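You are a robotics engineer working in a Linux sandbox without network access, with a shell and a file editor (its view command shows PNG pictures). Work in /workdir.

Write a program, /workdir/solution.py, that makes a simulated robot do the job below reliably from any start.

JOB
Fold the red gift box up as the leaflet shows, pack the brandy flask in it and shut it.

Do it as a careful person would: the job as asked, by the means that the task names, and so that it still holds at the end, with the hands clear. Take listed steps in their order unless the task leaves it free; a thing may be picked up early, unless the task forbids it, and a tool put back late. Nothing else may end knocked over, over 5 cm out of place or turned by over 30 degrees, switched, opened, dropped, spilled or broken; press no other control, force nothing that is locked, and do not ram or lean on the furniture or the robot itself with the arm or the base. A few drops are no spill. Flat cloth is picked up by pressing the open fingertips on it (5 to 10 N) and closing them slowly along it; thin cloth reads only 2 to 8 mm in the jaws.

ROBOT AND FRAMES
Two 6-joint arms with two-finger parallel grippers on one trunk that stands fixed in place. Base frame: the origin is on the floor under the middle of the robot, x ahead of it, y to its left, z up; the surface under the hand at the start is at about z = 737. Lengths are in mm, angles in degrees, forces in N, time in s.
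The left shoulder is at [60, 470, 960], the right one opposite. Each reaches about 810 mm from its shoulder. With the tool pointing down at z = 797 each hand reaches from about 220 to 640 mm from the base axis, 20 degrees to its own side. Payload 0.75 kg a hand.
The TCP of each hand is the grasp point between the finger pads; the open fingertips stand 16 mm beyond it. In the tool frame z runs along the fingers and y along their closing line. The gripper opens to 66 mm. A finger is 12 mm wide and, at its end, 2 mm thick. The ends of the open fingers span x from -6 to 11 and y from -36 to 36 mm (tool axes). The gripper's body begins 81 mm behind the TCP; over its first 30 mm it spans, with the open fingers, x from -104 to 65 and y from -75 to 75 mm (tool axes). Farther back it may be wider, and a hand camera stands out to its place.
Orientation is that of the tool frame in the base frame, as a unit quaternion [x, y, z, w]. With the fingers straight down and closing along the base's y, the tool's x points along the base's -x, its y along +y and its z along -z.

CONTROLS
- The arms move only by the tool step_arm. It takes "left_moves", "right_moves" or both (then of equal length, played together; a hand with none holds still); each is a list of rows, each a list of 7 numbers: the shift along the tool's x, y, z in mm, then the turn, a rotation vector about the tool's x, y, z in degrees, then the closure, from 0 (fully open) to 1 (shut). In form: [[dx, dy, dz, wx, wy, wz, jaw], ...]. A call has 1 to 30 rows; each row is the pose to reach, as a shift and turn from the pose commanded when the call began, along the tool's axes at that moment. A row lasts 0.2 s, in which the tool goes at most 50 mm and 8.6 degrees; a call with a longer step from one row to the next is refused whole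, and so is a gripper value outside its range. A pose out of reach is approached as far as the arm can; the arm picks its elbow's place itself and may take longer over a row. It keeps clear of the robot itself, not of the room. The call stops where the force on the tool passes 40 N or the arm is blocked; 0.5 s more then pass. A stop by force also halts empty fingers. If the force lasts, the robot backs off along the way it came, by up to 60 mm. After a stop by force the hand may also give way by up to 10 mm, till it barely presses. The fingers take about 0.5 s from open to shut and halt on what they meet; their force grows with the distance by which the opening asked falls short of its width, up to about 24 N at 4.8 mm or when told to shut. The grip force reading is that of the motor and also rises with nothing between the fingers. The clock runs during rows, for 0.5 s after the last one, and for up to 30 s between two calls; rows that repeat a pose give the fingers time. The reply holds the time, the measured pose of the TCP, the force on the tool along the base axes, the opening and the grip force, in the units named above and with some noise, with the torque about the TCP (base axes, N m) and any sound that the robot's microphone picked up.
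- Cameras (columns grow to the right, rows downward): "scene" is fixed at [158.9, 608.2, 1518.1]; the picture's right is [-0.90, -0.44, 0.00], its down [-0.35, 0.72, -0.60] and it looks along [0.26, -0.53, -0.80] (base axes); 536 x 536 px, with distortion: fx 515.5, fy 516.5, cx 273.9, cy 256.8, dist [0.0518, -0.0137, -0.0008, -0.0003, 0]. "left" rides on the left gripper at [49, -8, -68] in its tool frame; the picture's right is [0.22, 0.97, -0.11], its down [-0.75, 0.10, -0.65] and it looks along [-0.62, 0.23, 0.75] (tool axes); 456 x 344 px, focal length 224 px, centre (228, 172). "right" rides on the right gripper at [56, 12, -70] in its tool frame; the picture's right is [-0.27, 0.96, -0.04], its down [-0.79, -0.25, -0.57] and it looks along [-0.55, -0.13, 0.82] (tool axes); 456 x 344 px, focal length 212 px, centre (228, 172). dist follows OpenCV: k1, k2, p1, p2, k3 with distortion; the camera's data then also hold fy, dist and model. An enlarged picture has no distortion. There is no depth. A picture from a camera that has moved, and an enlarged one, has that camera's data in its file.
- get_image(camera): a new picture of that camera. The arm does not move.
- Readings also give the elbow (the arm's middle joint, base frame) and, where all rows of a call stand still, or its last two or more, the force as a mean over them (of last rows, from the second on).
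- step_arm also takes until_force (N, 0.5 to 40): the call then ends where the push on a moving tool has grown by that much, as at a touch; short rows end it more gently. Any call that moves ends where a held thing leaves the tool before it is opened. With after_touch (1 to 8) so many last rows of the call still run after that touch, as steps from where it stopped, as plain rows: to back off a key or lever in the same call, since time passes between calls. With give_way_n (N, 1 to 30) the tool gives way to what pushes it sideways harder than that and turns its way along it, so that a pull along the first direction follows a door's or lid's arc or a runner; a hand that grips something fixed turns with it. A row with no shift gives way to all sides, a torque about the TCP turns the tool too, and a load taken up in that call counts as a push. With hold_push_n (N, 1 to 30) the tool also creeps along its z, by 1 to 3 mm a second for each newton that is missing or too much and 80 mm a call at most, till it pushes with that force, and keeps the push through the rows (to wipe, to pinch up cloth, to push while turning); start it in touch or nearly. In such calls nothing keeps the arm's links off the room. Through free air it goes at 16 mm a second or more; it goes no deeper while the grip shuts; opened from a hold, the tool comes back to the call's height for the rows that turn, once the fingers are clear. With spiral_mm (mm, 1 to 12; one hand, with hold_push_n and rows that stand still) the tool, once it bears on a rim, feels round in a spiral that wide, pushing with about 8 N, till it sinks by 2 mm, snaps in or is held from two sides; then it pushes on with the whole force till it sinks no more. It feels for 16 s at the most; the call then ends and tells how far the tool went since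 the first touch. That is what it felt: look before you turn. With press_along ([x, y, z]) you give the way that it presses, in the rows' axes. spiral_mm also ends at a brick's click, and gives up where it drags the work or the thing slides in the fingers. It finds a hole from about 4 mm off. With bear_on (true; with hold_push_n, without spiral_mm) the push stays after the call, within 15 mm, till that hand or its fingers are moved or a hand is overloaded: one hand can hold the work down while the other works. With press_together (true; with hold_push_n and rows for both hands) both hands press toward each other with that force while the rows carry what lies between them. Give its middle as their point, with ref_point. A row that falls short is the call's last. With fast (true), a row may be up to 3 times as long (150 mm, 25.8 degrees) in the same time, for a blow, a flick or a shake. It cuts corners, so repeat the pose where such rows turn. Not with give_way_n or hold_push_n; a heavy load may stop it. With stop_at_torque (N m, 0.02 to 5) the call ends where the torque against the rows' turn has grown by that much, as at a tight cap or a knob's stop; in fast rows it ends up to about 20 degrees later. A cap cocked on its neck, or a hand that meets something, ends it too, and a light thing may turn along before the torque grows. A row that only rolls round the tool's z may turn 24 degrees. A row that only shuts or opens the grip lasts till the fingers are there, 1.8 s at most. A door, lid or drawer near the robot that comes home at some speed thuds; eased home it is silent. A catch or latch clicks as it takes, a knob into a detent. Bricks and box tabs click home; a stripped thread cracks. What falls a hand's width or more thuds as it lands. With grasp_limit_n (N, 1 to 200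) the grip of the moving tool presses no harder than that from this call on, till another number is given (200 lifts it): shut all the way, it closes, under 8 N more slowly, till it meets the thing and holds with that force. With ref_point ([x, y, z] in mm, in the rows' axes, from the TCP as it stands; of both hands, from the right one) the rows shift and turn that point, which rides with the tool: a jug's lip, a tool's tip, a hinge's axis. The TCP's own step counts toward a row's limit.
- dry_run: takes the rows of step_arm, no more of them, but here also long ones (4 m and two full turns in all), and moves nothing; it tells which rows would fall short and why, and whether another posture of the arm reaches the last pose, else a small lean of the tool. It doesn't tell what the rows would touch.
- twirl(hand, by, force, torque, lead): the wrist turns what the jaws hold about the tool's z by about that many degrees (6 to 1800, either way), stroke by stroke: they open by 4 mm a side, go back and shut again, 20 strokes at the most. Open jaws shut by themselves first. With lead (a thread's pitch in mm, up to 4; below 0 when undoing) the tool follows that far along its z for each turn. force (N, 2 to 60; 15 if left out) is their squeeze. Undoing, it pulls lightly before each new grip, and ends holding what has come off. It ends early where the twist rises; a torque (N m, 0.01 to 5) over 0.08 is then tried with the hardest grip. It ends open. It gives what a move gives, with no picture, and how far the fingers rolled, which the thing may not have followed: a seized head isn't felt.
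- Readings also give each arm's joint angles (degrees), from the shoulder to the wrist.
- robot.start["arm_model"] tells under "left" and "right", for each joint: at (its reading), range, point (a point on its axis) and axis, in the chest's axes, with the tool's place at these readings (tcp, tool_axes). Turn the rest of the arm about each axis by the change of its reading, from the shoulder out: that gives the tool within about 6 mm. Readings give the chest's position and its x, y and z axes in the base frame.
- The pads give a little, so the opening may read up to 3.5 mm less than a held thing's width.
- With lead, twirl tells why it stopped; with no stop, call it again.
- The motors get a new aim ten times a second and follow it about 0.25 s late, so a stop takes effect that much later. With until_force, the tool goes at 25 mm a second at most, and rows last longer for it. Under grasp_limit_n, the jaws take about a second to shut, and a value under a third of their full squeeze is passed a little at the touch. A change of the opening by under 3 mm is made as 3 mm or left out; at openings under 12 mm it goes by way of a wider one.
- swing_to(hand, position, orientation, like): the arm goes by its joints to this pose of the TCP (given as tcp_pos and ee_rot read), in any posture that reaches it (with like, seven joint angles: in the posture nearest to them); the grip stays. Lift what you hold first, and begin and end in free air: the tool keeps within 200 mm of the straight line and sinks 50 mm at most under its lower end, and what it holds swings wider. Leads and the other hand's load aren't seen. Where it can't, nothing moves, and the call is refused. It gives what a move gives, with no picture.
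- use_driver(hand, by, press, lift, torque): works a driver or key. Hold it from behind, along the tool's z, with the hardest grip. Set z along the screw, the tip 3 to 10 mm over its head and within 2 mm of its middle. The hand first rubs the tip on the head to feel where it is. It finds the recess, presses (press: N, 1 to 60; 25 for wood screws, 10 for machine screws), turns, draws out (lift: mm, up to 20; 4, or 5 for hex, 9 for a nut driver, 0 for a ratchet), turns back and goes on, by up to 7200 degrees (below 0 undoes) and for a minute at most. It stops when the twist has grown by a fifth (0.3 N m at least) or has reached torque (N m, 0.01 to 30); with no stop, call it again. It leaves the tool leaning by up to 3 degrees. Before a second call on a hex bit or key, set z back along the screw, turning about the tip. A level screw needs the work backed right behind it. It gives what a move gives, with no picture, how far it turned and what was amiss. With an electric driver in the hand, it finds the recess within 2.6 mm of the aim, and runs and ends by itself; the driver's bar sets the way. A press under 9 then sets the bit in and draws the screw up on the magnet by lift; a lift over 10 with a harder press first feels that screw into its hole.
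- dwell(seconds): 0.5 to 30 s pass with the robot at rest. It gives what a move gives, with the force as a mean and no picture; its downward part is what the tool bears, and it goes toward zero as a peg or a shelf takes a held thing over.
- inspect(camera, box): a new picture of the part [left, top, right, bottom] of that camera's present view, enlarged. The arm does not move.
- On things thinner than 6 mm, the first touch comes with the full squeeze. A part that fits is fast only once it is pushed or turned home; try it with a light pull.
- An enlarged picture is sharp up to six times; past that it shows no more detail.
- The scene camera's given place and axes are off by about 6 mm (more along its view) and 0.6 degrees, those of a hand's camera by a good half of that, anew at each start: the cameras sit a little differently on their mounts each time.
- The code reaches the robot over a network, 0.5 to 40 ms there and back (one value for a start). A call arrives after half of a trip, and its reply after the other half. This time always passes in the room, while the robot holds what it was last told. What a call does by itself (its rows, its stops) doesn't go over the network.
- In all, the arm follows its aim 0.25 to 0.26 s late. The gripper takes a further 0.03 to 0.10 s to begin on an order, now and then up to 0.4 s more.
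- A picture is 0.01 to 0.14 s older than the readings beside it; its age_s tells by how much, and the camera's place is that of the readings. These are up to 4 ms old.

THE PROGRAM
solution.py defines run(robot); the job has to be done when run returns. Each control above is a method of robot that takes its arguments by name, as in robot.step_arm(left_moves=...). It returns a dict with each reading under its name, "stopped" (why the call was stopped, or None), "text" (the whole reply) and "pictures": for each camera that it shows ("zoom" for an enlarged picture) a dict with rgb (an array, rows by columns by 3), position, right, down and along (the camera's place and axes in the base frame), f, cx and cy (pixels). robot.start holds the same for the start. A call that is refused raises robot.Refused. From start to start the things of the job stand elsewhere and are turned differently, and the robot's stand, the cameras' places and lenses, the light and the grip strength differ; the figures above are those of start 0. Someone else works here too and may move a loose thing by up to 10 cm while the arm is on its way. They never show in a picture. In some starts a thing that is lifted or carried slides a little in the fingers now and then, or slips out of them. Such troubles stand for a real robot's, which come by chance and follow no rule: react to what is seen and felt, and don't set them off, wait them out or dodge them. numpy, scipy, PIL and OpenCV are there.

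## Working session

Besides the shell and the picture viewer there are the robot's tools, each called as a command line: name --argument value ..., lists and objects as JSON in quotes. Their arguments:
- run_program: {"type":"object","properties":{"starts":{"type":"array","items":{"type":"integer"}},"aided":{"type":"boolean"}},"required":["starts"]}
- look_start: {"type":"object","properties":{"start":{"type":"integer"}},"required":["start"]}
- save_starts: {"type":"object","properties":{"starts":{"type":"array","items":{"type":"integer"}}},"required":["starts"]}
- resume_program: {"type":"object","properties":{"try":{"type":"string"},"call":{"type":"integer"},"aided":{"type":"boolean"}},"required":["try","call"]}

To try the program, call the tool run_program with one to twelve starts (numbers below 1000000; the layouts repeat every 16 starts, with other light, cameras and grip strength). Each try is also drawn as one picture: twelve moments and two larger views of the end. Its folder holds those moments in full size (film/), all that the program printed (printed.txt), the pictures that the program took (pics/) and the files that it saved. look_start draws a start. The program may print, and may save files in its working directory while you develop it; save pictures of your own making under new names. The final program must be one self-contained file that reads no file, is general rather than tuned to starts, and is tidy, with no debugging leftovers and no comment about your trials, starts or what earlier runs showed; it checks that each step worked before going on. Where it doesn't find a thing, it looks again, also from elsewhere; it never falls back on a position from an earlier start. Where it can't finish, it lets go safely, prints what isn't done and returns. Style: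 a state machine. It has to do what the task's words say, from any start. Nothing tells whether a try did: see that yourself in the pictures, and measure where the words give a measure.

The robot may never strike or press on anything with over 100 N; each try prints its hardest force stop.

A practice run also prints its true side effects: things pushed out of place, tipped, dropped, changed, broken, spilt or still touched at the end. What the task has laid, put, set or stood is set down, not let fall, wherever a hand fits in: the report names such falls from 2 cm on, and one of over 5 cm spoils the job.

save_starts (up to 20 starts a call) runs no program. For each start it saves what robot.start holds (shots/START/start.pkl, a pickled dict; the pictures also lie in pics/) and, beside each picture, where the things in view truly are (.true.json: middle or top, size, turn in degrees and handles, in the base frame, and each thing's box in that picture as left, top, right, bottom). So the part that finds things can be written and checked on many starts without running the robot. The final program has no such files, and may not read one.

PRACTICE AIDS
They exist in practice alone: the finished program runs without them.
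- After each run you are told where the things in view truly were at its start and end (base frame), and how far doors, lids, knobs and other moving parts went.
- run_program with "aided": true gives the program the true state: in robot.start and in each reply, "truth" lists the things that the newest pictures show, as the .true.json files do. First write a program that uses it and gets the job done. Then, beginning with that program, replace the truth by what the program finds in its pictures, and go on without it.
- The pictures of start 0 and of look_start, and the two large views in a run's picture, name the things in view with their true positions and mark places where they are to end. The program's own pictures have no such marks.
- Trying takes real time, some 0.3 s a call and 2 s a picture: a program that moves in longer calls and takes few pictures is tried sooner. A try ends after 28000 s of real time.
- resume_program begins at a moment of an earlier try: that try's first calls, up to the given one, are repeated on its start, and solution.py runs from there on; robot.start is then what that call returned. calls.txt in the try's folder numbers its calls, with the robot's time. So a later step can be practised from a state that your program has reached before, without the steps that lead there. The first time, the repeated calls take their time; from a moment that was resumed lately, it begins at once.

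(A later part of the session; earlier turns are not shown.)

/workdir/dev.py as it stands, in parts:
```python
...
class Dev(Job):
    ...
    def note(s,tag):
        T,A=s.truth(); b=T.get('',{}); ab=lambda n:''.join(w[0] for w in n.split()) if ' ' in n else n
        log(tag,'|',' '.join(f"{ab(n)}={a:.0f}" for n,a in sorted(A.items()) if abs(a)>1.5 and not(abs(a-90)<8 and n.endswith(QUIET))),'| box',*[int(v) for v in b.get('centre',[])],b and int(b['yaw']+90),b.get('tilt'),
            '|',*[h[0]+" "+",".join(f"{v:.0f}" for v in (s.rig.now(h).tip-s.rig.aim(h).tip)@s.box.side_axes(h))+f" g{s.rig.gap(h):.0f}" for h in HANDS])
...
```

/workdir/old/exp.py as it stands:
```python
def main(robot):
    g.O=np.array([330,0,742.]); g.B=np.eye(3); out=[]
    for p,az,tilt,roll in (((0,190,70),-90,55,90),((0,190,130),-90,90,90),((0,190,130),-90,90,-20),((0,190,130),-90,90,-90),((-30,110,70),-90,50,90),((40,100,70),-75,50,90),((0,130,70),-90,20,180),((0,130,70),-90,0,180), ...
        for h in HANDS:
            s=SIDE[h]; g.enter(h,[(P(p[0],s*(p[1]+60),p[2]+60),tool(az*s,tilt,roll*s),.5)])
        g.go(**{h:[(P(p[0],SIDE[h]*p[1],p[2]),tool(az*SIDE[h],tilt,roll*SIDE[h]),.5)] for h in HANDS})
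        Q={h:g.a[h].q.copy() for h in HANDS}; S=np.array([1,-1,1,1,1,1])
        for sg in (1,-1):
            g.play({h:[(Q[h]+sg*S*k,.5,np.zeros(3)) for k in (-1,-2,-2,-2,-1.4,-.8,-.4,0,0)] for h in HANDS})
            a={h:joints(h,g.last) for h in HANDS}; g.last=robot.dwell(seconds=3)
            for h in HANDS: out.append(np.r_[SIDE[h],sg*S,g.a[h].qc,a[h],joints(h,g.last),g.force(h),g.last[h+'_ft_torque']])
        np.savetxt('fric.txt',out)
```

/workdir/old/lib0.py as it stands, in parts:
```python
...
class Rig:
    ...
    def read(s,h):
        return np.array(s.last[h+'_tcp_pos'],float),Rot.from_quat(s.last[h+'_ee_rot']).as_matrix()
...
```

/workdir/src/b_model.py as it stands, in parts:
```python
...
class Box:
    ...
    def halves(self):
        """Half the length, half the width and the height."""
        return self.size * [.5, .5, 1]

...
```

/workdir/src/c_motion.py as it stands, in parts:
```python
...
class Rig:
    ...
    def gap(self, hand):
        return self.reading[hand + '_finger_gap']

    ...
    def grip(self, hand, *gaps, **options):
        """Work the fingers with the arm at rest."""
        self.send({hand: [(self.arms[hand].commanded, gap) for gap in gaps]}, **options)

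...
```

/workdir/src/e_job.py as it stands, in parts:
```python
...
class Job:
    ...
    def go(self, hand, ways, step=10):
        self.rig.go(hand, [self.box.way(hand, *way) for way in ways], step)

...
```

```bash
cd /workdir && cat src/e_job.py
```

```text
# ---------------------------------------------------------------- the job

GRIP_X = 25.          # where along the side flaps the hands take the blank
SET_TIME = 6.         # how long a crease is held so that it keeps its fold


def lower_finger(axes, gap):
    """From the lower fingertip to the point between the fingertips."""
    return axes[:, 1] * np.sign(axes[2, 1]) * gap / 2


def from_side(tilt):
    """The tool pointing in from its own side, with one finger over the other."""
    return tool(-90, tilt, 90)


class Job:
    def __init__(self, robot):
        self.rig = Rig(robot)
        self.box = None

    # ------------------------------------------------------------ small moves

    def go(self, hand, ways, step=10):
        self.rig.go(hand, [self.box.way(hand, *way) for way in ways], step)

    def go_both(self, ways, step=10):
        self.rig.move(step, **{hand: [self.box.way(hand, *way) for way in ways] for hand in HANDS})

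    def ready(self, hand, axes, gap, point=(0, 230, 130)):
        self.rig.travel(**{hand: self.box.way(hand, point, axes, gap)})

    def withdraw(self, hand, *shifts, gap=None):
        """Stop pushing, then back away by each shift in turn."""
        aim = self.rig.aim(hand)
        tips = self.rig.now(hand).tip + np.cumsum([(0, 0, 0), *shifts], 0) @ self.box.side_axes(hand).T
        self.rig.go(hand, [Way(tip, aim.axes, aim.gap if gap is None else gap) for tip in tips], 15)

    def lower_tip(self, hand):
        now = self.rig.now(hand)
        return self.box.local(hand, now.tip - lower_finger(now.axes, now.gap))

    def press_down(self, hand, x, y):
        axes = tool(-90, 45, 0)
        self.ready(hand, axes, 60, (x, y + 80, 110))
        self.go(hand, [((x, y, 18), axes, 60)], 15)
        self.go(hand, [((x, y, 7), axes, 60), ((x, y, 7), axes, 60, (0, 0, -20))], 4)

    def spatula(self, reach, height, tilt=55, inward=0., upward=0.):
        """The open hand with its lower fingertip `reach` beyond the crease of the flat inner wall."""
        l, _, h = self.box.halves
        axes = from_side(tilt)
        return [GRIP_X, l + h + 4 + reach, height] + lower_finger(axes, OPEN), axes, OPEN, (0, -inward, upward)

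    def flap_grip(self, angle, gap=0., lift=0.):
        """The hand on the inner wall of a side flap that is bent up by the angle."""
        l, _, h = self.box.halves
        axes = from_side(90 - angle)
        point = [GRIP_X, l + (h + 4) * cos(angle / 5) + 16 * cos(angle),
                 CARD / 2 + (h + 4) * sin(angle / 5) + 16 * sin(angle) + lift]
        return point + lower_finger(axes, max(gap - CARD, 0)), axes, gap

    def rolled_grip(self, roll, height):
        l, _, h = self.box.halves
        return (GRIP_X, l + h + 20, height), ry(roll) @ from_side(90), 0

    def scoop(self, hand):
        """Bend a side flap's end up by its edge until the lower finger slides under it."""
        edge = self.box.size[2]

        def arc(angle, along, across=0., radius=edge):
            return self.spatula(radius * cos(angle), 1 + radius * sin(angle), 55,
                                along * cos(angle) + across * sin(angle), across * cos(angle) - along * sin(angle))

        point, axes, gap, _ = self.spatula(edge + 10, 100)
        self.ready(hand, axes, gap, point)
        self.go(hand, [self.spatula(edge + 8, 12)], 12)
        self.rig.settle(hand)
        for bend in (32, 32, 40, 40, None):
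            self.go(hand, [self.spatula(edge + 6, 1), self.spatula(edge + 6, 1, upward=-2),
                           self.spatula(edge, 1, inward=4, upward=-1), self.spatula(edge - 3, 1, inward=4)], 3)
            if self.lower_tip(hand)[1] < self.box.halves[0] + 2 * edge - 4:
                return
            if bend:
                self.go(hand, [arc(a, 8, min(2.5, a / 6)) for a in np.linspace(0, bend, 9)] + [arc(bend, 8, 2)] * 4, 4)
                self.go(hand, [arc(bend, 0), arc(bend, 0, 0, edge + 10), self.spatula(edge + 8, 8)], 6)
        raise Trouble(f'the {hand} hand did not get under the side flap')

    def pinch_flap(self, hand):
        self.go(hand, [self.spatula(30, 3), self.spatula(18, 6, 52), self.flap_grip(42, OPEN)], 4)
        self.go(hand, [self.flap_grip(42, gap) for gap in (50, 35, 20, 8, 0, 0, 0)])

    def flap_release(self):
        edge = self.box.size[2]
        return ([self.flap_grip(42, gap) for gap in (12, 25, 40, 55, OPEN)]
                + [self.spatula(25, 5, 48), self.spatula(edge + 15, 5, 48), self.spatula(edge + 25, 80, 48)])

    def slide_blank(self, hand, x, y, yaw):
        start = np.r_[self.box.origin[:2], self.box.yaw]
        places = [self.box.moved(*place) for place in np.linspace(start, [x, y, yaw], 8)]
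        self.rig.go(hand, [place.way(hand, *self.flap_grip(42, lift=6)) for place in places], 12)
        self.box = places[-1]
        self.go(hand, [self.flap_grip(42)] + self.flap_release())

    def wall_grip(self, angle, gap=0., lift=0., press=0.):
        """The hand astride the front wall, which stands at the angle."""
        l, w, h = self.box.halves
        lean = ry(angle - 90)
        return [-w, l - 54, CARD / 2 + lift] + lean @ [0, 0, h - 30], lean @ tool(-90, 30, 180), gap, (0, 0, -press)

    def take_front_wall(self, hand):
        angle = np.clip(self.box.angles['front'], 85, 90)
        point, axes, _, _ = self.wall_grip(angle)
        point = point + [-.5 * self.box.size[2] * sin(angle - self.box.angles['front']), 0, 0]
        self.ready(hand, axes, OPEN, point + [0, 130, 130])
        self.go(hand, [(point + [0, 30, 70], axes, OPEN), (point + [-8, 0, 35], axes, OPEN), (point, axes, OPEN)], 15)
        self.rig.grip(hand, 55, 45, 35, 25, 15, 0, 0)
        self.go(hand, [self.wall_grip(angle)], 5)

    def leave_front_wall(self, hand):
        self.withdraw(hand)
        self.rig.grip(hand, 12, 20, 20)
        self.withdraw(hand, (0, 10, 50), (-25, 100, 70))

    def wipe_ear(self, hand, end):
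        """Fold the front (end -1) or back (end 1) ear far in, so that it springs back to a right angle."""
        l, w, _ = self.box.halves
        axes = tool(-97 if end < 0 else -73, 50, 90)

        def at(angle, push=0., out=0., up=0.):
            point = [end * (w - 32 * sin(angle) + 7 * cos(angle)), l - 3.1 + 32 * cos(angle) + 3 * sin(angle) + out, 16 + up]
            return point, axes, 0, (-end * push * cos(angle), -push * sin(angle), 0)

        self.ready(hand, axes, 0)
        self.go(hand, [at(-22, 0, 50, 40), at(-22)], 15)
        self.go(hand, [at(a, 1.2) for a in np.linspace(-10, 145 if end < 0 else 160, 17)], 6)
        self.rig.wait(SET_TIME)
        self.note('held')
        self.go(hand, [at(a) for a in range(150, 59, -15)] + [at(60, 0, 70, 70)], 8)

    def on_lid(self, lid, point):
        """A point given as (behind the lid, Y, from the lid's hinge), with the lid at that angle."""
        _, w, h = self.box.halves
        return [w, 0, h + CARD / 2] + ry(-lid) @ point

    def on_tuck(self, lid, tuck, point):
        return self.on_lid(lid, [0, 0, self.box.size[1] - 2.7] + ry(-tuck) @ point)

    def tuck_grip(self, lid, tuck, gap=0., push=0., out=0.):
        axes = ry(-lid - tuck) @ tool(-90, 65, 0)
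        point = self.on_tuck(lid, tuck, [0, self.box.halves[0] - 34, 22])
        return point - out * axes[:, 2], axes, gap, ry(-lid) @ [push, 0, 0]

    def take_tuck(self, hand, gap):
        angles = self.box.angles.get('lid', 0), self.box.angles.get('tuck', 0)
        point, axes, _, _ = self.tuck_grip(*angles, out=100)
        self.ready(hand, axes, gap, point)
        self.go(hand, [self.tuck_grip(*angles, gap)])
        self.rig.grip(hand, 30, 15, 0, 0)
        self.note('pinched')

    def leave_tuck(self, hand, lid, tuck):
        self.go(hand, [self.tuck_grip(lid, tuck)], 6)
        self.rig.grip(hand, 12, 16, 16)
        self.go(hand, [self.tuck_grip(lid, tuck, 16, out=100)])

    def fold_tuck(self, hand):
        """Take the tuck by its corner, bend the lid back out of the flask's way and roll the tuck over."""
        self.take_tuck(hand, 45)
        self.go(hand, [self.tuck_grip(-a, 1.2 * a, push=3.5) for a in range(10, 61, 10)]
                + [self.tuck_grip(-60, a, push=4) for a in range(90, 151, 20)], 6)
        self.rig.wait(SET_TIME)
        self.note('tuck')
        self.go(hand, [self.tuck_grip(-60, 110, push=2), self.tuck_grip(-50, 90, push=1)], 6)
        self.leave_tuck(hand, -35, 82)

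    def twist_wing(self, hand):
        """Pinch a wing and turn it round its crease, which puts no load on the lid's hinge."""
        l, lid = self.box.halves[0], self.box.angles['lid']

        def at(angle, gap=0., out=0.):
            axes = ry(-lid) @ rz(angle) @ tool(-90, 56, 180)
            return self.on_lid(lid, [0, l - 10.8, 52] + rz(angle) @ [0, 19, 0]) - out * axes[:, 2], axes, gap

        point, axes, gap = at(0, 40, 100)
        self.ready(hand, axes, gap, point)
        self.go(hand, [at(0, 40)])
        self.rig.grip(hand, 30, 15, 0, 0)
        self.go(hand, [at(a) for a in np.linspace(0, 104, 14)])
        self.rig.wait(SET_TIME)
        self.note('twisted')
        self.go(hand, [at(a) for a in (90, 75, 58)])
        self.rig.grip(hand, 12, 16, 16)
        self.go(hand, [at(58, 16, 60), at(30, 16, 60), at(0, 16, 60)])

    def squeeze_wing(self, hand):
        """Slide the fork over the lid's edge, laying the wing against the lid, and squeeze the crease."""
        l, lid = self.box.halves[0], self.box.angles['lid']

        def at(y, push=0., gap=30.):
            point = self.on_lid(lid, [-3 - gap ** 2 / 300, l - 10.8 + y, 50])
            return point, ry(-lid) @ tool(-90, 75, 180), gap, (0, -push, 0)

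        self.go(hand, [at(45)])
        self.rig.settle(hand)
        self.note('before')
        self.go(hand, [at(18), at(10, 4), at(-10, 4), at(-28, 1.5)], 4)
        self.note('slid')
        self.rig.grip(hand, 22, 14, 14)
        self.go(hand, [at(-30, gap=14)])
        self.rig.wait(SET_TIME)
        self.note('squeezed')
        self.rig.grip(hand, 20, 30, 45, OPEN)
        self.go(hand, [at(-15, gap=OPEN), at(100, gap=OPEN)])

    def steady(self, hand):
        """Hold the box down by the top of its side wall, clear of the lid's way."""
        l, _, h = self.box.halves
        axes = tool(-90, 20, 180)
        self.ready(hand, axes, 60, (-10, l + 110, h + 90))
        self.go(hand, [((0, l + 3, h + 16), axes, 60)], 15)
        self.rig.settle(hand)
        self.go(hand, [((0, l + 3, h + 3), axes, 60), ((0, l + 3, h + 3), axes, 60, (0, -1.5, -22))], 4)

    def lid_fork(self, front, rear, push=(0, 0, 0), y=40, lean=22):
        """The hand over the lid, given by its two fingertips."""
        across = rear - front
        axes = ry(-atan2(across[2], across[0])) @ tool(-90, lean, 180)
        return (front + rear) / 2 + [0, y, 0] - 6 * axes[:, 0], axes, norm(across), push

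    def raise_lid(self, hand):
        def behind(lid, push=0., back=0., up=0.):
            rear = self.on_tuck(lid, 0, [0, 0, 0]) + [2 + back + max(lid, 0) / 3.5, 0, up - 14]
            return self.lid_fork(rear - [OPEN, 0, 0], rear, ry(-max(lid, 0)) @ [-push, 0, 0], 15, 45)

        lid = self.box.angles['lid']
        point, axes, gap, _ = behind(lid, 0, 12, 70)
        self.ready(hand, axes, gap, point + [0, 130, 0])
        self.go(hand, [behind(lid, 0, 12, 65), behind(lid, 0, 12)], 15)
        self.go(hand, [behind(a, 2.5) for a in np.linspace(lid, 42, 9)], 6)
        self.rig.wait(SET_TIME)
        self.note('held')
        self.go(hand, [behind(20), behind(0), behind(0, up=60)])

    def shut_lid(self, hand):
        """Slide the fork over the fold between lid and tuck, and carry it down until the tuck is behind the front wall."""
        length = self.box.size[1] - 2.7

        def astride(gap, depth, along=0.):
            return self.lid_fork(self.on_lid(start, [4 - gap, 0, length - depth]),
                                 self.on_lid(start, [4, 0, length - depth]), ry(-start) @ [0, 0, -along])

        def wedged(lid):
            return self.lid_fork(self.on_tuck(lid, 155, [1.5, 0, 28]),
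                                 self.on_lid(lid, [1.5, 0, length - 26 - lid / 12]), ry(-lid) @ [-2.2, 0, -1.5])

        def pressing(lid, push):
            rear = self.on_lid(lid, [5, 0, length - 20])
            return self.lid_fork(rear + [-42, 0, -8], rear, (0, 0, -push))

        start = self.box.angles['lid']
        self.go(hand, [astride(29, -40)], 15)
        self.rig.settle(hand)
        self.go(hand, [astride(29, -12), astride(29, 0, 6)], 3)
        self.note('a')
        self.go(hand, [astride(29, 14, 7), astride(29, 28, 6)], 3)
        self.snap('b',(50,0,120))
        self.rig.grip(hand, 20, 12, 0, 0)
        self.rig.wait(SET_TIME)
        self.note('clamped')
        self.rig.grip(hand, 14, 14, 14)
        for a in (30,45,55,64,73):
            self.go(hand, [wedged(a-6),wedged(a)], 5)
            self.note(f'w{a}')
        self.snap('in',(0,0,60))
        self.go(hand, [pressing(73, 3)], 3)
        self.snap('rel',(0,0,60))
        self.go(hand, [pressing(90, 6)], 3)
        self.note('90')
        self.go(hand, [pressing(90, 14)], 3)
        self.note('14N')
        self.withdraw(hand, (-5, 10, 40), (0, 120, 60))

    def fork(self, inner, outer, push=(0, 0), x=-10):
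        """The hand over a side wall, given by its two fingertips as (beyond the wall, height)."""
        l = self.box.halves[0]
        inner, outer = np.array(inner, float), np.array(outer, float)
        across, middle = outer - inner, (outer + inner) / 2
        tilt = atan2(-across[1], across[0])
        axes = ry(-20 + .45 * tilt) @ tool(-90, tilt, 90)
        return (x, l + middle[0], middle[1]), axes, norm(across), (0, *push)

    def raise_side(self, hand):
        """Stand the side flap up, then fold it like a knee so that the crease at the wall's top keeps a deep set."""
        l, _, h = self.box.halves

        def at(y, z, push=(0, 0), gap=OPEN):
            axes = tool(-90 + min(10, z / 3), 55, 90)
            return [-18, l + y, z] + lower_finger(axes, gap), axes, gap, (0, *push)

        def arc(angle):
            return at(32 * cos(angle) + 1.5 * sin(angle), 2 + 32 * sin(angle), (-3 * sin(angle), 3 * cos(angle)))

        def edge(y, z, push):
            return at(y * h - 17, z * h - 2, push, 40)

        point, axes, gap, _ = at(2 * h + 20, 90)
        self.ready(hand, axes, gap, point)
        self.go(hand, [at(2 * h + 14, 10)], 15)
        self.go(hand, [at(2 * h + 10, 2, (0, -1)), at(h + 20, 2), at(34, 2, (-1, 0))]
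                + [arc(a) for a in (15, 30, 45, 60)], 5)
        self.go(hand, [at(18, h + 5, (-2, 0)), at(0, h + 28, (-2, 0)), at(-30, h + 22, (-2, -1)), at(-h, h + 14, (-1, -2)),
                       edge(-1.04, 1.3, (-1, -2)), edge(-.45, 1.38, (0, -2.5)), edge(0, 1.33, (.5, -3)),
                       edge(.33, 1, (1, -4)), edge(.27, .78, (1.5, -5))], 5)
        self.rig.wait(SET_TIME)
        self.note('knee')
        self.go(hand, [edge(.2, 1.3, (0, 0)), at(0, 2 * h), at(h + 45, 2 * h - 10), at(h + 45, 10), at(h + 20, 3), at(34, 3)], 8)
        self.go(hand, [arc(a) for a in (15, 30, 45, 60)] + [at(10, h - 12, (-2.5, .5)), at(3, h - 10, (-2.5, 0))], 5)
        self.note('raised')

    def roll_side(self, hand):
        """Roll the inner wall over the ears, the outer finger keeping the outer wall upright."""
        h = self.box.size[2]
        self.go(hand, [self.fork((-49, h + 30), (3, h - 10), (-2.5, 0)), self.fork((-35, h + 12), (3, h - 10), (-2, 0))], 5)
        self.go(hand, [self.fork((-33, h + 2), (5, h - 14), (0, -2)), self.fork((-33, h - 15), (5, h - 25), (1, -3)),
                       self.fork((-30, h - 32), (5, h - 34), (1, -3))], 5)
        self.snap('k5',(0,90*SIDE[hand],90),150)

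    def latch_side(self, hand):
        """Knead the double wall until its tab drops into the slot."""
        h = self.box.size[2]

        def clamp(sway=0., press=0.):
            return self.fork((sway - 3.01, h - 34), (sway - 3, h - 34), (0, -press))

        self.rig.grip(hand, 30, 24, 18, *[12] * 10, 0, 0, 0)
        self.go(hand, [clamp(0, 3)], 3)
        for _ in range(2):
            self.note('shut')
            self.rig.grip(hand, 12, 12, 16, 16, 20, 20, 26, 26, 0, 0, 0, 0)
            self.go(hand, [clamp(sway, 20) for sway in (8, -8, 8, -8, 0)] + [clamp()], 5)
        self.note('rocked')
        self.rig.grip(hand, 12, 12, 16, 16, 20, 20, 30, 30)
        self.note('open')
        self.withdraw(hand, (-15, 0, 50), (-10, 30, 30))

    def press_home(self, hand):
        l, _, h = self.box.halves
        axes = ry(-8) @ tool(-90, 3, 0)
        self.ready(hand, axes, 40, (-20, l + 70, h + 90))
        self.go(hand, [((-8, l - 6, h + 15), axes, 40)], 15)
        self.rig.settle(hand)
        self.go(hand, [((-8, l - 6, h + 5), axes, 40), ((-8, l - 6, h + 5), axes, 40, (0, 0, -24))], 4)
        self.snap('home',(0,90*SIDE[hand],90),150)
        self.withdraw(hand, (0, 0, 25), (-10, 70, 60))
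```

```bash
cd /workdir && cat dev.py exp.py mk.py show.sh
```

```text
# ---- development hooks
QUIET=("ear","inner","outer","top","front","back")
import pickle, base64, traceback
np.set_printoptions(precision=1,suppress=True,linewidth=200)
LOG=open('log.txt','w')
def log(*a): print(*a,file=LOG,flush=True)
TRUTH={'front wall':'front','back wall':'back','lid':'lid','tuck flap':'tuck'}
for _h in HANDS: TRUTH.update({f'{_h} {a}':f'{_h} {b}' for a,b in (('front ear','front ear'),('back ear','back ear'),('lid wing','wing'),('outer wall','outer'),('wall top','top'),('inner wall','inner'))})
def _project(c,P):
    d=np.atleast_2d(P)-c['position']; z=d@c['along']
    return np.column_stack([c['cx']+c['f']*(d@c['right'])/z,c['cy']+c['f']*(d@c['down'])/z])
class Counting:
    def __init__(s,r,n=0): s.r=r; s.n=n; s.start=r.start; s.Refused=r.Refused
    def __getattr__(s,k):
        def f(**a):
            s.n+=1; rep=getattr(s.r,k)(**a)
            ex=[l[:170] for l in rep['text'].split('\n') if l and not l.startswith(('left_','right_','chest','time','left joints','right joints'))]
            if ex and k not in('get_image','inspect'): log('  TEXT',s.n,ex)
            return rep
        return f
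class Dev(Job):
    shots=[]
    def truth(s):
        T={t['name'].replace('red gift box','').strip():t for t in s.rig.reading.get('truth',[])}
        return T,{TRUTH[n]:t['now'] for n,t in T.items() if n in TRUTH}
    def sync(s):
        T,A=s.truth(); s.box.angles.update(A)
        if '' in T: s.box=s.box.moved(*T['']['centre'][:2],T['']['yaw']+90)
    def note(s,tag):
        T,A=s.truth(); b=T.get('',{}); ab=lambda n:''.join(w[0] for w in n.split()) if ' ' in n else n
        log(tag,'|',' '.join(f"{ab(n)}={a:.0f}" for n,a in sorted(A.items()) if abs(a)>1.5 and not(abs(a-90)<8 and n.endswith(QUIET))),'| box',*[int(v) for v in b.get('centre',[])],b and int(b['yaw']+90),b.get('tilt'),
            '|',*[h[0]+" "+",".join(f"{v:.0f}" for v in (s.rig.now(h).tip-s.rig.aim(h).tip)@s.box.side_axes(h))+f" g{s.rig.gap(h):.0f}" for h in HANDS])
    def snap(s,tag,P=(0,0,50),r=170,cam=None):
        if cam: im=s.rig.call('get_image',camera=cam)['pictures'][cam]['rgb']
        else:
            P=s.box.origin+rz(s.box.yaw)@P; u=_project(s.cam,P)[0]; k=r*s.cam['f']/norm(P-s.cam['position'])
            im=s.rig.call('inspect',camera='scene',box=[int(max(0,u[0]-k)),int(max(0,u[1]-k*.8)),int(min(536,u[0]+k)),int(min(536,u[1]+k*.8))])['pictures']['zoom']['rgb']
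        k=400/im.shape[1]; im=cv2.resize(im[...,::-1],None,fx=k,fy=k,interpolation=cv2.INTER_AREA)[:320]; o=np.zeros((320,400,3),'uint8'); o[:im.shape[0],:im.shape[1]]=(255*(im/255)**.8)
        cv2.putText(o,tag,(4,16),0,.55,(255,0,0),2); s.shots.append(o); s.note(tag)
        S=s.shots+[o*0]*(-len(s.shots)%4); cv2.imwrite('sheet.png',np.vstack([np.hstack(S[i:i+4]) for i in range(0,len(S),4)]))
    def mark(s,name):
        d={k:v for k,v in s.__dict__.items() if k not in('rig','box')}
        pickle.dump((s.rig.robot.n,d,s.box.__dict__,{h:a.__dict__ for h,a in s.rig.arms.items()}),open(f'mark_{name}.pkl','wb')); log('MARK',name,s.rig.robot.n)
    def begin(s):
        s.cam={k:v for k,v in s.rig.robot.start['pictures']['scene'].items() if k!='rgb'}; a=s.rig.arms
        a['left'].offsets[:]=[1.05,-.37,.15,-2.95,1.16,-3.55]; a['left'].shift[:]=[3.5,1,-1.9]
        a['right'].offsets[:]=[-2.22,-.08,-.05,6.37,.85,-4.6]; a['right'].shift[:]=[.7,-4.5,.4]
        s.box=Box([386,-28,742],-14.1,(188,98,45.2))
        for h in HANDS: s.rig.swing(h,np.array([-SIDE[h]*15,-15,105,0,90,0.]))
def run(robot):
    j=Dev(Counting(robot)); steps=STEPS
    if RESUME:
        j.rig.robot.n,d,b,arms=pickle.loads(base64.b64decode(RESUME[1])); j.__dict__.update(d); j.box=Box(**b)
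        for h in HANDS: j.rig.arms[h].__dict__.update(arms[h])
        steps=steps[[f.__name__ for f in steps].index(RESUME[0])+1:]
    else: j.begin()
    try:
        for f in steps: f(j); j.mark(f.__name__)
    except Exception: log([l.strip()[-60:] for l in traceback.format_exc().split(chr(10)) if ", in " in l][1:4],traceback.format_exc().split(chr(10))[-2])
def flask(j,p,yaw,q,yaw2):
    h='right'; T=lambda p,y,dz,g:Way(np.array(p)+UP*dz,tool(wrap(y,180),0,180),g)
    j.rig.travel(right=T(p,yaw,80,66)); j.rig.go(h,[T(p,yaw,25,66)]); j.rig.settle(h); j.rig.go(h,[T(p,yaw,-8,66)]+[T(p,yaw,-8,0)]*5+[T(p,yaw,40,0),T(q,yaw2,40,0),T(q,yaw2,-7,0)]+[T(q,yaw2,-7,66)]*4+[T(q,yaw2,100,66)],15)
def park(j): flask(j,[417,-240,755],-163,[500,-330,755],17)
def carry(j):
    j.press_down('right',GRIP_X,0); j.scoop('left'); j.pinch_flap('left'); j.note('pinch'); j.withdraw('right',(0,80,100)); j.slide_blank('left',335,0,0); j.sync(); j.note('carried')
def grips(j):
    j.ready('right',from_side(55),OPEN)
    j.press_down('left',GRIP_X,0); j.scoop('right'); j.pinch_flap('right'); j.withdraw('left',(0,80,100)); j.sync()
    H=j.box.size[2]; j.ready('left',from_side(55),OPEN); j.go('left',[j.spatula(H+15,40),j.spatula(H+10,4)]); j.pinch_flap('left'); j.note('both')
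def walls(j):
    R=lambda *a:j.go_both([j.rolled_grip(*x) for x in a],12)
    j.go_both([j.flap_grip(42*(1-t),lift=100*t) for t in np.linspace(.1,1,10)],12); j.note('up')
    R((0,100),(-20,100),(-45,100),(-60,88),(-70,82),(-80,76)); j.rig.wait(5); j.note('front')
    R((-75,110),(-45,110),(0,100),(30,118),(60,118),(90,118),(120,118),(150,100),(176,92)); j.note('176'); R((186,92)); j.note('186'); R((197,92)); j.note('197'); j.rig.wait(8); j.snap('back')
    R((176,92),(150,100),(120,118),(60,118),(0,100))
    j.go_both([j.flap_grip(42*(1-t),lift=100*t) for t in np.linspace(1,0,11)],12); j.go_both(j.flap_release()); j.snap('down'); j.box.angles['front']=46; j.sync()
def hold1(j):
    h='right'; j.take_front_wall(h); j.note('taken')
    j.go(h,[j.wall_grip(a,press=3) for a in (80,90,100,108)]); j.rig.wait(4); j.note('108'); j.go(h,[j.wall_grip(94,press=3),j.wall_grip(94,press=10)]); j.snap('hold'); j.sync()
def ears1(j):
    j.wipe_ear('left',-1); j.note('fe'); j.sync(); j.wipe_ear('left',1); j.snap('ears'); j.sync()
STEPS=[park,carry,grips,walls,hold1,ears1]
def raise1(j): j.raise_side('left'); j.sync()
def roll1(j): j.roll_side('left')
def knead(j): pass
def more(j): pass
def home1(j):
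    j.withdraw('left',(-15,0,50),(-10,30,30)); j.press_home('left'); j.note('pressed'); j.sync()
def swap(j):
    j.go('right',[j.wall_grip(90)]); j.rig.grip('right',12,20,30,40); j.withdraw('right',(0,25,50),(-10,100,70)); j.snap('free'); j.sync()
    h='left'; j.take_front_wall(h); j.go(h,[j.wall_grip(92,press=3),j.wall_grip(92,press=10)]); j.snap('hold'); j.sync()
def ears2(j):
    j.wipe_ear('right',-1); j.note('fe'); j.sync(); j.wipe_ear('right',1); j.snap('ears'); j.sync()
def side2(j):
    j.raise_side('right'); j.sync(); j.roll_side('right'); j.latch_side('right'); j.sync(); j.press_home('right'); j.note('pressed')
def tuck(j):
    j.sync(); j.go('left',[j.wall_grip(90,press=15)]); j.fold_tuck('right'); j.snap('open'); j.box.angles['lid']=-35
def wing1(j):
    j.sync(); j.twist_wing('right'); j.squeeze_wing('right'); j.snap('wing')
def wing2(j):
    assert j.truth()[1].get('right wing',99)>70
    j.leave_front_wall('left'); j.note('left'); j.sync()
    h='right'; j.take_front_wall(h); j.go(h,[j.wall_grip(90,press=15)]); j.sync(); j.note('hold'); j.twist_wing('left'); j.squeeze_wing('left'); j.snap('wing')
def lidback(j):
    j.sync(); j.leave_front_wall('right'); j.snap('open'); j.sync()
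def pack(j):
    h='right'; T=lambda p,y,dz,g,t=0:Way(np.array(p)+UP*dz,tool(y,t,180),g,UP*2*(g==0 and dz>0))
    p=[501,-333,755]; q=j.box.origin+rz(j.box.yaw)@[2,0,15.5]; y=j.box.yaw+90
    j.rig.travel(right=T([400,-330,755],18,150,66,20)); j.rig.go(h,[T(p,18,30,66,20)]); j.rig.settle(h); j.rig.go(h,[T(p,18,0,66,20)]); j.rig.grip(h,50,40,0,0); j.note('grip')
    j.rig.go(h,[T(p,18,80,0,20),T([330,-250,755],y,110,0,20),T(q+[-35,-120,0],y,110,0,20),T(q+[-25,0,0],y,80,0,20),T(q+[-8,0,0],y,52,0,20)],15); j.note('over')
    j.rig.go(h,[T(q,y,0,0,20)],6); j.note('in'); j.rig.grip(h,57,58,58); j.note('open'); j.rig.go(h,[T(q+[-8,0,0],y,55,58,20),T(q+[-40,-30,0],y,100,58,20),T(q+[-40,-200,0],y,130,58,20)]); j.snap('out'); j.sync()
def lidup(j):
    j.box.angles.setdefault('tuck',82); j.steady('right'); j.note('steady'); j.raise_lid('left'); j.snap('up',(30,0,90)); j.box.angles['lid']=10; j.sync()
def shut(j):
    j.shut_lid('left'); j.note('left'); j.withdraw('right',(0,15,30),(0,100,60)); j.snap('shut'); j.rig.wait(30); j.note('30s')
STEPS+=[raise1,roll1,knead,more,home1,swap,ears2,side2,tuck,wing1,wing2,lidback,pack,lidup,shut]
"""python mk.py            -> final build
python mk.py dev [RUNDIR mark] -> with dev.py + exp.py, optionally resuming after a mark"""
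import sys,glob,base64,pickle
s=''.join(open(f).read() for f in sorted(glob.glob('src/*.py')))
if len(sys.argv)>1:
    r=None
    if len(sys.argv)>2:
        d=glob.glob(f'runs/{sys.argv[2]}*')[0]; b=open(f'{d}/mark_{sys.argv[3]}.pkl','rb').read(); r=(sys.argv[3],base64.b64encode(b).decode()); print('resume',d,'call',pickle.loads(b)[0])
    s+=open('dev.py').read()+open('exp.py').read()+f'RESUME={r!r}\n'
open('solution.py','w').write(s.rstrip()+'\n')
rm -f dbg/sheet.png; d=$(ls -d runs/* | tail -1); echo $d; cat $d/log.txt | tail -${1:-60}; cp $d/sheet.png dbg/sheet.png 2>/dev/null
```

```bash
cd /workdir && cat fake.py design.py vis0.py t4.py; cat runs/053*/log.txt; tail -70 runs/053*/calls.txt | cut -c1-220
```

```text
"""offline dry run of a dev solution.py: checks reach, beam, table and hand-hand clearance"""
import runpy,pickle,os
G=runpy.run_path('solution.py',run_name='x')['run'].__globals__; globals().update({k:v for k,v in G.items() if k[:2]!='__'})
class Fake:
    class Refused(Exception): pass
    def __init__(s): s.start=pickle.load(open('/workdir/shots/1/start.pkl','rb'))
    def any(s,**k): return {'text':'time','stopped':None,'truth':[],'pictures':{**s.start['pictures'],'zoom':s.start['pictures']['scene']}}
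    inspect=dwell=get_image=step_arm=swing_to=any
Rig.joints=lambda g,h:g.arms[h].target if g.arms[h].target is not None else np.array([-SIDE[h]*15,-15,105,0,90,0.])
Rig.gap=lambda g,h:max(2,g.arms[h].gap)
Job.lower_tip=lambda j,h:np.zeros(3)
play=Rig.play
def checked(g,paths):
    worst={}; up=lambda k,v:worst.__setitem__(k,min(worst.get(k,1e9),v))
    for i in range(max(map(len,paths.values()))):
        A={}
        for h in HANDS:
            q,gap=paths[h][i][:2] if h in paths else (g.arms[h].target,g.arms[h].gap); A[h]=(*g.arms[h].pose(q),gap); P=hand_points(*A[h])
            up(h[0]+'table',P[:225,2].min()-742); up(h[0]+'beam',beam_distance(P)); up(h[0]+'q4',q[4]-4); up(h[0]+'reach',515-norm(chain(h,q)[2][3]-shoulder(h)))
        up('hands',min(hand_distance(*A[a],hand_points(*A[b])) for a,b in (HANDS,HANDS[::-1])))
    bad={k:round(v) for k,v in worst.items() if v<8}
    if bad: log('!!',bad)
    play(g,paths)
Rig.play=checked; Dev.note=lambda j,t:log(t); Dev.mark=lambda j,t:log('#'+t)
os.chdir('/tmp'); run(Fake()); print(' ; '.join(open('/workdir/log.txt').read().split('\n')))
"""offline helper: clearance of hands against the box and each other. path(l,w,h) yields ({hand:(point,axes,gap)},angles,touch)"""
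import itertools
for f in ('a_kin','b_model','c_motion'): exec(open(f'src/{f}.py').read())
np.set_printoptions(precision=0,suppress=True,linewidth=200)
def cloud(dims):
    N=cut_net(*dims); C={}
    for n,pn in N.items():
        p=np.array(pn.outline,'float32'); lo,hi=p.min(0),p.max(0)
        G=[(x,y) for x in np.arange(lo[0],hi[0],12) for y in np.arange(lo[1],hi[1],12) if cv2.pointPolygonTest(p,(float(x),float(y)),False)>0]
        G+=[a+(b-a)*t for a,b in zip(p,np.roll(p,-1,0)) for t in np.arange(0,1,6/max(6,np.linalg.norm(b-a)))]
        C[n]=np.c_[np.array(G),np.zeros(len(G))]
    return N,C
DIMS=[(176,111,54),(194,93,45)]; CL={d:cloud(d) for d in DIMS}
def check(path,O=(345,0,742),dims=DIMS):
    out={}
    def up(k,v): out[k]=min(out.get(k,99),v)
    for d in dims:
        N,C=CL[d]; B=Box(O,0,d)
        for hands,ang,touch in path(*B.halves):
            T=fold_net(N,ang); W={h:B.way(h,*w[:3])[:3] for h,w in hands.items()}
            for h,(p,R,gap) in W.items():
                m,r=hand_blocks(gap)
                for n in C:
                    if n=='base': continue
                    P=C[n]@T[n][0].T+T[n][1]+O; D=np.abs(((P-p)@R)[:,None]-m)-r
                    D=(np.linalg.norm(np.maximum(D,0),axis=2)+np.minimum(D.max(2),0)).min(0)
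                    if any(t in n for t in touch): D=np.r_[D[:5],D[11:]+8]
                    up(h[0]+':'+n,D.min())
                Hp=hand_points(p,R,gap); up(h[0]+':table',Hp[:225,2].min()-O[2]-3); up('beam',beam_distance(Hp))
                up(h[0]+':reach',(515-np.linalg.norm(p-R[:,2]*216-shoulder(h)))/2); q=inverse(h,p-R[:,2]*16,R)
                up(h[0]+':q',-99 if q is None else min(q[4]-6,(q-JOINT_MIN).min(),(JOINT_MAX-q).min()-4))
            if len(W)>1: up('hands',min(hand_distance(*W[a],hand_points(*W[b])) for a,b in (HANDS,HANDS[::-1])))
    return out
def best(make,*grids,n=6):
    res=[]
    for a in itertools.product(*grids):
        o=check(make(*a)); k=sorted(o,key=o.get)[:3]; res.append((-o[k[0]],a,[(x,round(o[x])) for x in k]))
    for r in sorted(res)[:n]: print(r[1:])
def side(h,o=90,t=90,i=90): return {h+' outer':o,h+' top':t,h+' inner':i,h+' front ear':90,h+' back ear':90}
from kin import *
from scipy.ndimage import map_coordinates
def half_outline(L,W,H):
    l,w=L/2,W/2; e=l-3.1; el=w-4.2; o=l+H; i=o+6.7+H-2.7
    d=w+H; ld=W-2.7; g=l-10.8; gw=H-9.8; t=l-15.8; te=d+ld+H-6
    ear=[(w+3.8,e),(w+3.8,e+el-3.5),(w+7.8,e+el),(w+0.63*H,e+el),(w+H-3.4,e+el/2),(w+H-1.8,e)]
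    P=[(-d+11,0),(-d+9.5,5.5),(-d+5.5,9.8),(-d,11.5),(-d,e)]+[(-x,y) for x,y in ear[::-1]]
    side=[(w+.5,e),(w+1.6,l+6),(w+1.6,o),(w-2.4,o),(w-5.8,i)]
    P+=[(-x,y) for x,y in side]+side[::-1]+ear+[(d,e),(d+1,g),(d+3.3,g)]
    P+=[(d+3.3+a*ld,g+b*gw) for a,b in ((.012,.16),(.047,.35),(.11,.51),(.195,.68),(.42,1),(.755,1))]+[(d+ld-6.5,g),(d+ld,g),(d+ld+1,t)]
    P+=[(te-22+22*np.sin(a),t-22+22*np.cos(a)) for a in np.radians([0,22,45,68,90])]+[(te,0)]
    return np.array(P)
def outline(L,W,H):
    P=half_outline(L,W,H); return np.vstack([P,(P*[1,-1])[-2:0:-1]])
_n=np.linalg.norm(np.roll(outline(185,102,50),-1,0)-outline(185,102,50),axis=1)
IDX=np.concatenate([[i]*int(n//7) for i,n in enumerate(_n)]).astype(int)
FR=np.concatenate([(np.arange(int(n//7))+.5)/max(1,int(n//7)) for n in _n])
def samples(L,W,H):
    P=outline(L,W,H); D=np.roll(P,-1,0)-P; S=P[IDX]+D[IDX]*FR[:,None]; T=D[IDX]/np.linalg.norm(D[IDX],axis=1)[:,None]
    return np.c_[S,0*FR],np.c_[T,0*FR]
def redness(rgb):
    f=cv2.GaussianBlur(rgb.astype('float32'),(0,0),0.7)
    return (f[...,0]-f[...,1])/(f[...,0]+f[...,1]+20),f
def edges(c,f,P,T,N,rad):
    """find the red->table edge along the normals"""
    u=project(c,P); t=project(c,P+T)-u; t/=np.linalg.norm(t,axis=1)[:,None]; n=t[:,::-1]*[1,-1]
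    n*=np.sign(((project(c,P+N)-u)*n).sum(1))[:,None]
    k=np.arange(-rad-3,rad+3.1,.5); pts=u[:,None]+n[:,None]*k[None,:,None]
    v=np.stack([map_coordinates(f[...,i],[pts[...,1],pts[...,0]],order=1,cval=0) for i in range(2)],-1)
    r=(v[...,0]-v[...,1])/(v[...,0]+v[...,1]+20); g=v[...,1]
    sc=(g[:,7:-5]-g[:,5:-7])*((r[:,:-12]>.25)&(r[:,12:]<.2)&(g[:,12:]>g[:,:-12]*1.3))
    j=sc.argmax(1); good=(sc.max(1)>4)&((P-c['position'])@c['along']>20)
    jj=np.clip(j,1,sc.shape[1]-2); ar=np.arange(len(j)); gr=g[:,7:-5]-g[:,5:-7]
    a,b,cc=gr[ar,jj-1],gr[ar,jj],gr[ar,jj+1]; off=np.clip(.5*(a-cc)/np.minimum(a-2*b+cc,-1e-6),-1,1)
    return u+n*(k[jj+6]+.5*off)[:,None],n,good
def moved(c,x,about):
    R=Rot.from_rotvec(x[3:6],degrees=True).as_matrix(); d=dict(c)
    d['position']=about+R@(c['position']-about)+x[:3]
    for k in('right','down','along'): d[k]=R@c[k]
    return d
def fit_cam(c,B,dims,about,rads=(30,20,12,6,3,3),free=False):
    f=redness(c['rgb'])[1]; x=np.r_[np.zeros(6),dims]
    def geo(x):
        S,T=samples(*x[6:9]); R=rz(B[3]); return S@R.T+B[:3],T@R.T,(T@rz(90).T)@R.T
    for rad in rads:
        e,n,g=edges(moved(c,x,about),f,*geo(x),rad)
        res=lambda x:np.r_[((project(moved(c,x,about),geo(x)[0][g])-e[g])*n[g]).sum(1),x[:3]/20,x[3:6]/10,(x[6:]-dims)*(.01 if free else 100)]
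        r=least_squares(res,x,loss='cauchy',f_scale=rad/4); x=r.x
    return x,g.sum(),np.median(np.abs(r.fun[:-9])),geo(x)[0],np.sqrt(np.diag(np.linalg.inv(r.jac.T@r.jac)))[:6]*.7
from kin import *
np.set_printoptions(precision=2,suppress=True,linewidth=200)
out=pickle.load(open('dbg/calfit.pkl','rb'))
def grav(h,a):
    p,R,o,ax=chain(h,a); g=np.array([0,0,-1.])
    vs=[(o[2]-o[1])/300,(o[3]-o[2])/300,R[:,2],R[:,0]]
    G=np.array([[np.cross(v,g)@ax[j] for v in vs] for j in range(6)]); G[2:,0]=0; G[3:,1]=0
    return G@[4.5,1.9,0.5,-0.04]
for (s,h),D in out.items():
    D=[d for d in D if d[3]>50 and d[4]<.4]; G=[grav(h,d[0]) for d in D]
    for name,use in (('off+cam',[0,1]),('+sag',[0,1,2]),('+gsign',[0,1,2,3]),('+base',[0,1,2,5]),('all',[0,1,2,3,4,5])):
        def res(y):
            x=np.zeros((6,6)); x[use]=y.reshape(-1,6); o=[]
            for (q,sg,e,n,m,sd),g in zip(D,G):
                p,R=fk(h,q); pt,Rt=fk(h,q+x[0]+x[2]*g*[1,.2,.5,2,2,5]+x[3]*np.tanh(g/.02)+x[4]*sg)
                pt=pt+Rt@x[1,:3]+x[5,:3]*3; Rt=Rt@Rot.from_rotvec(x[1,3:],degrees=True).as_matrix()
                o.append(np.r_[pt-p,Rot.from_matrix(Rt@R.T).as_rotvec(degrees=True)]-e)
            return np.array(o)
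        r=least_squares(lambda y:np.r_[(res(y)*[1,1,1,3,3,3]).ravel(),y*.3],np.zeros(6*len(use)),loss='soft_l1')
        print(s,h,name,len(D),'res',res(r.x).std(0))
        if name=='+base': print(r.x.reshape(-1,6))
twisted | lid=-32 rw=103 tuck=82 | box 347 2 744 0 0 | l -1,2,0 g2 r 1,1,2 g2
before | lid=-32 rw=58 | box 348 2 744 1 0 | l -2,2,0 g2 r -0,-0,-0 g30
slid | lid=-34 rw=130 tuck=82 | box 348 3 744 1 0 | l -1,3,0 g2 r -7,-4,0 g30
squeezed | lid=-32 rw=164 tuck=82 | box 347 2 744 1 0 | l -2,2,0 g2 r -4,-4,-1 g12
wing | lid=-33 rw=97 | box 347 2 744 1 0 | l -2,2,0 g2 r -1,-1,-1 g66
MARK wing1 211
left | lid=-32 rw=97 tuck=82 | box 350 -1 744 1 0 | l 1,-3,8 g20 r -2,-1,-1 g66
hold | lid=-32 rw=97 | box 351 0 744 1 0 | l 1,-3,8 g20 r -0,-1,1 g2
twisted | lw=103 lid=-32 tuck=82 | box 351 0 744 1 0 | l 0,1,2 g2 r -0,-1,1 g2
before | lw=57 lid=-32 rw=97 | box 351 0 744 1 0 | l -0,-0,0 g30 r -0,-1,1 g2
slid | lw=125 lid=-33 tuck=82 | box 352 -1 744 1 0 | l -6,-5,1 g31 r -0,-1,1 g2
squeezed | lw=128 lid=-33 tuck=82 | box 352 -1 744 1 0 | l -7,-6,1 g28 r 0,-1,1 g2
wing | lw=73 lid=-33 rw=97 tuck=82 | box 353 -1 744 1 0 | l -1,1,-1 g66 r 0,-1,1 g2
MARK wing2 236
open | lw=73 lid=-33 rw=97 tuck=82 | box 353 -1 744 1 0 | l -1,1,-1 g66 r 0,-2,-0 g20
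MARK lidback 240
grip | lw=73 lid=-33 rw=97 tuck=82 | box 353 -1 744 1 0 | l -1,1,-1 g66 r -0,1,1 g53
over | lw=73 lid=-33 rw=97 tuck=82 | box 353 -1 744 1 0 | l -1,1,-1 g66 r 0,0,1 g53
in | lw=73 lid=-33 rw=97 tuck=82 | box 353 -1 744 1 0 | l -1,1,-1 g66 r 1,-1,2 g53
open | lw=73 lid=-32 rw=97 tuck=82 | box 357 -1 744 1 0 | l -1,1,-1 g66 r 2,-1,2 g57
out | lw=73 lid=-32 rw=97 tuck=82 | box 357 -1 744 1 0 | l -1,1,-1 g66 r 1,-1,-1 g57
MARK pack 253
steady | lw=73 lid=-32 rw=97 | box 357 -1 744 1 0 | l -1,1,-1 g66 r -3,1,-2 g60
held | lw=64 lid=33 rw=97 tuck=82 | box 356 -1 744 1 0 | l 4,-4,8 g66 r -3,1,-2 g60
up | lw=64 lid=8 rw=97 tuck=82 | box 356 -1 744 2 0 | l -0,1,-0 g66 r -3,1,-2 g60
MARK lidup 264
a | lw=64 lid=9 rw=97 tuck=103 | box 356 -1 744 2 0 | l -1,3,-5 g29 r -3,1,-2 g60
b | lw=64 lid=6 rw=97 tuck=138 | box 356 -1 744 2 0 | l 1,5,-7 g28 r -3,1,-2 g60
  TEXT 271 ['stopped in row 1 (left hand): the held thing left the tool; the commanded pose is now the measured one']
  TEXT 273 ['stopped in row 1 (left hand): the held thing left the tool; the commanded pose is now the measured one']
clamped | lw=64 lid=10 rw=97 tuck=172 | box 355 0 744 2 0 | l 4,6,-7 g6 r -5,1,-3 g60
w30 | lw=64 lid=23 rw=97 tuck=157 | box 355 0 745 2 1 | l 4,4,4 g14 r -5,2,-3 g60
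w45 | lw=64 lid=32 rw=97 tuck=157 | box 355 0 744 2 0 | l 8,4,7 g15 r -5,1,-3 g60
w55 | lw=63 lid=33 rw=97 tuck=158 | box 355 0 744 2 0 | l 15,2,16 g15 r -5,1,-3 g60
w64 | lw=62 lid=33 rw=97 tuck=161 | box 355 0 744 2 0 | l 21,1,23 g16 r -5,1,-3 g60
w73 | lw=59 lid=34 rw=97 tuck=165 | box 355 0 744 2 0 | l 28,0,32 g18 r -5,1,-3 g60
in | lw=59 lid=34 rw=97 tuck=165 | box 355 0 744 2 0 | l 28,0,32 g18 r -5,1,-3 g60
rel | lw=59 lid=19 rw=97 tuck=112 | box 331 5 744 14 0 | l 23,5,15 g43 r -7,1,-4 g60
  TEXT 286 ['stopped in row 2 (left hand): the held thing left the tool; the commanded pose is now the measured one']
90 | lw=59 lid=22 rw=97 tuck=124 | box 324 3 744 18 0 | l 25,3,17 g44 r -9,3,-4 g60
  TEXT 289 ['stopped in row 4 (left hand): the held thing left the tool; the commanded pose is now the measured one']
14N | lw=59 lid=26 rw=97 tuck=140 | box 316 3 744 21 0 | l 18,7,8 g44 r -11,3,-4 g61
  TEXT 291 ['stopped in row 6 (left hand): the held thing left the tool; the commanded pose is now the measured one']
left | lw=58 lid=4 rw=97 tuck=98 | box 314 3 744 22 0 | l 2,-3,7 g41 r -11,2,-4 g61
shut | lw=58 lid=4 rw=97 tuck=98 | box 314 4 744 22 0 | l 2,-3,7 g41 r 1,-3,6 g60
30s | lw=58 lid=4 rw=97 tuck=98 | box 314 4 744 22 0 | l 2,-3,7 g41 r 0,-2,6 g60
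MARK shut 296
227 632.2 s step_arm
228 636.0 s step_arm
229 637.5 s step_arm
230 642.4 s step_arm
231 643.5 s step_arm
232 644.2 s step_arm
233 650.7 s dwell
234 652.3 s step_arm
235 655.8 s step_arm
236 655.8 s inspect
237 657.9 s step_arm
238 659.3 s step_arm
239 662.6 s step_arm
240 662.6 s inspect
241 665.5 s step_arm
242 669.3 s step_arm
243 670.0 s step_arm
244 670.9 s step_arm
245 672.0 s step_arm
246 674.1 s step_arm
247 680.7 s step_arm
248 683.2 s step_arm
249 685.6 s step_arm
250 686.8 s step_arm
251 693.3 s step_arm
252 694.0 s step_arm
253 694.0 s inspect
254 695.0 s step_arm
255 697.3 s step_arm
256 698.0 s step_arm
257 698.7 s step_arm
258 702.5 s step_arm
259 704.4 s step_arm
260 707.7 s step_arm
261 713.4 s step_arm
262 719.9 s dwell
263 723.2 s step_arm
264 723.2 s inspect
265 724.7 s step_arm
266 725.5 s step_arm
267 726.2 s step_arm
268 729.5 s step_arm
269 732.5 s step_arm
270 732.5 s inspect
271 734.0 s step_arm
272 735.3 s step_arm
273 736.5 s step_arm
274 737.8 s step_arm
275 738.9 s step_arm
276 745.4 s dwell
277 746.5 s step_arm
278 748.4 s step_arm
279 750.0 s step_arm
280 751.1 s step_arm
281 752.2 s step_arm
282 753.8 s step_arm
283 753.8 s inspect
284 756.2 s step_arm
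285 756.2 s inspect
286 757.3 s step_arm
287 759.1 s step_arm
288 761.0 s step_arm
289 763.3 s step_arm
290 765.2 s step_arm
291 767.2 s step_arm
292 768.5 s step_arm
293 771.6 s step_arm
294 776.8 s step_arm
295 776.8 s inspect
296 807.4 s dwell
```

```bash
cd /workdir && python - <<'E'
s=open('src/e_job.py').read()
s=s.replace("""        l, lid = self.box.halves[0], self.box.angles['lid']

        def at(y, push=0., gap=30.):""","""        l, lid, wing = self.box.halves[0], self.box.angles['lid'], self.box.size[2] - 9.8
        tight = 4 + .28 * wing

        def at(y, push=0., gap=3 + .62 * wing):""")
s=s.replace("""[at(18), at(10, 4), at(-10, 4), at(-28, 1.5)], 4)
        self.note('slid')
        self.rig.grip(hand, 22, 14, 14)
        self.go(hand, [at(-30, gap=14)])
""","""[at(18), at(10, 4.5), at(-10, 4.5), at(-30, 1.5)], 4)
        self.note('slid')
        for depth in (33, 38, 43):
            self.rig.grip(hand, tight, tight, tight)
            self.go(hand, [at(-depth, gap=tight)])
            if self.rig.gap(hand) < tight + 3:
                break
""")
open('src/e_job.py','w').write(s)
E
python mk.py dev 053 wing1 && python fake.py
```

```text
resume runs/053_start1 call 211
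left ; hold ; !! {'lreach': -1} ; twisted ; before ; slid ; squeezed ; wing ; #wing2 ; open ; #lidback ; grip ; over ; in ; open ; out ; #pack ; steady ; held ; up ; #lidup ; a ; b ; clamped ; w30 ; w45 ; w55 ; w64 ; w73 ; in ; rel ; 90 ; 14N ; left ; shut ; 30s ; #shut ; 
```

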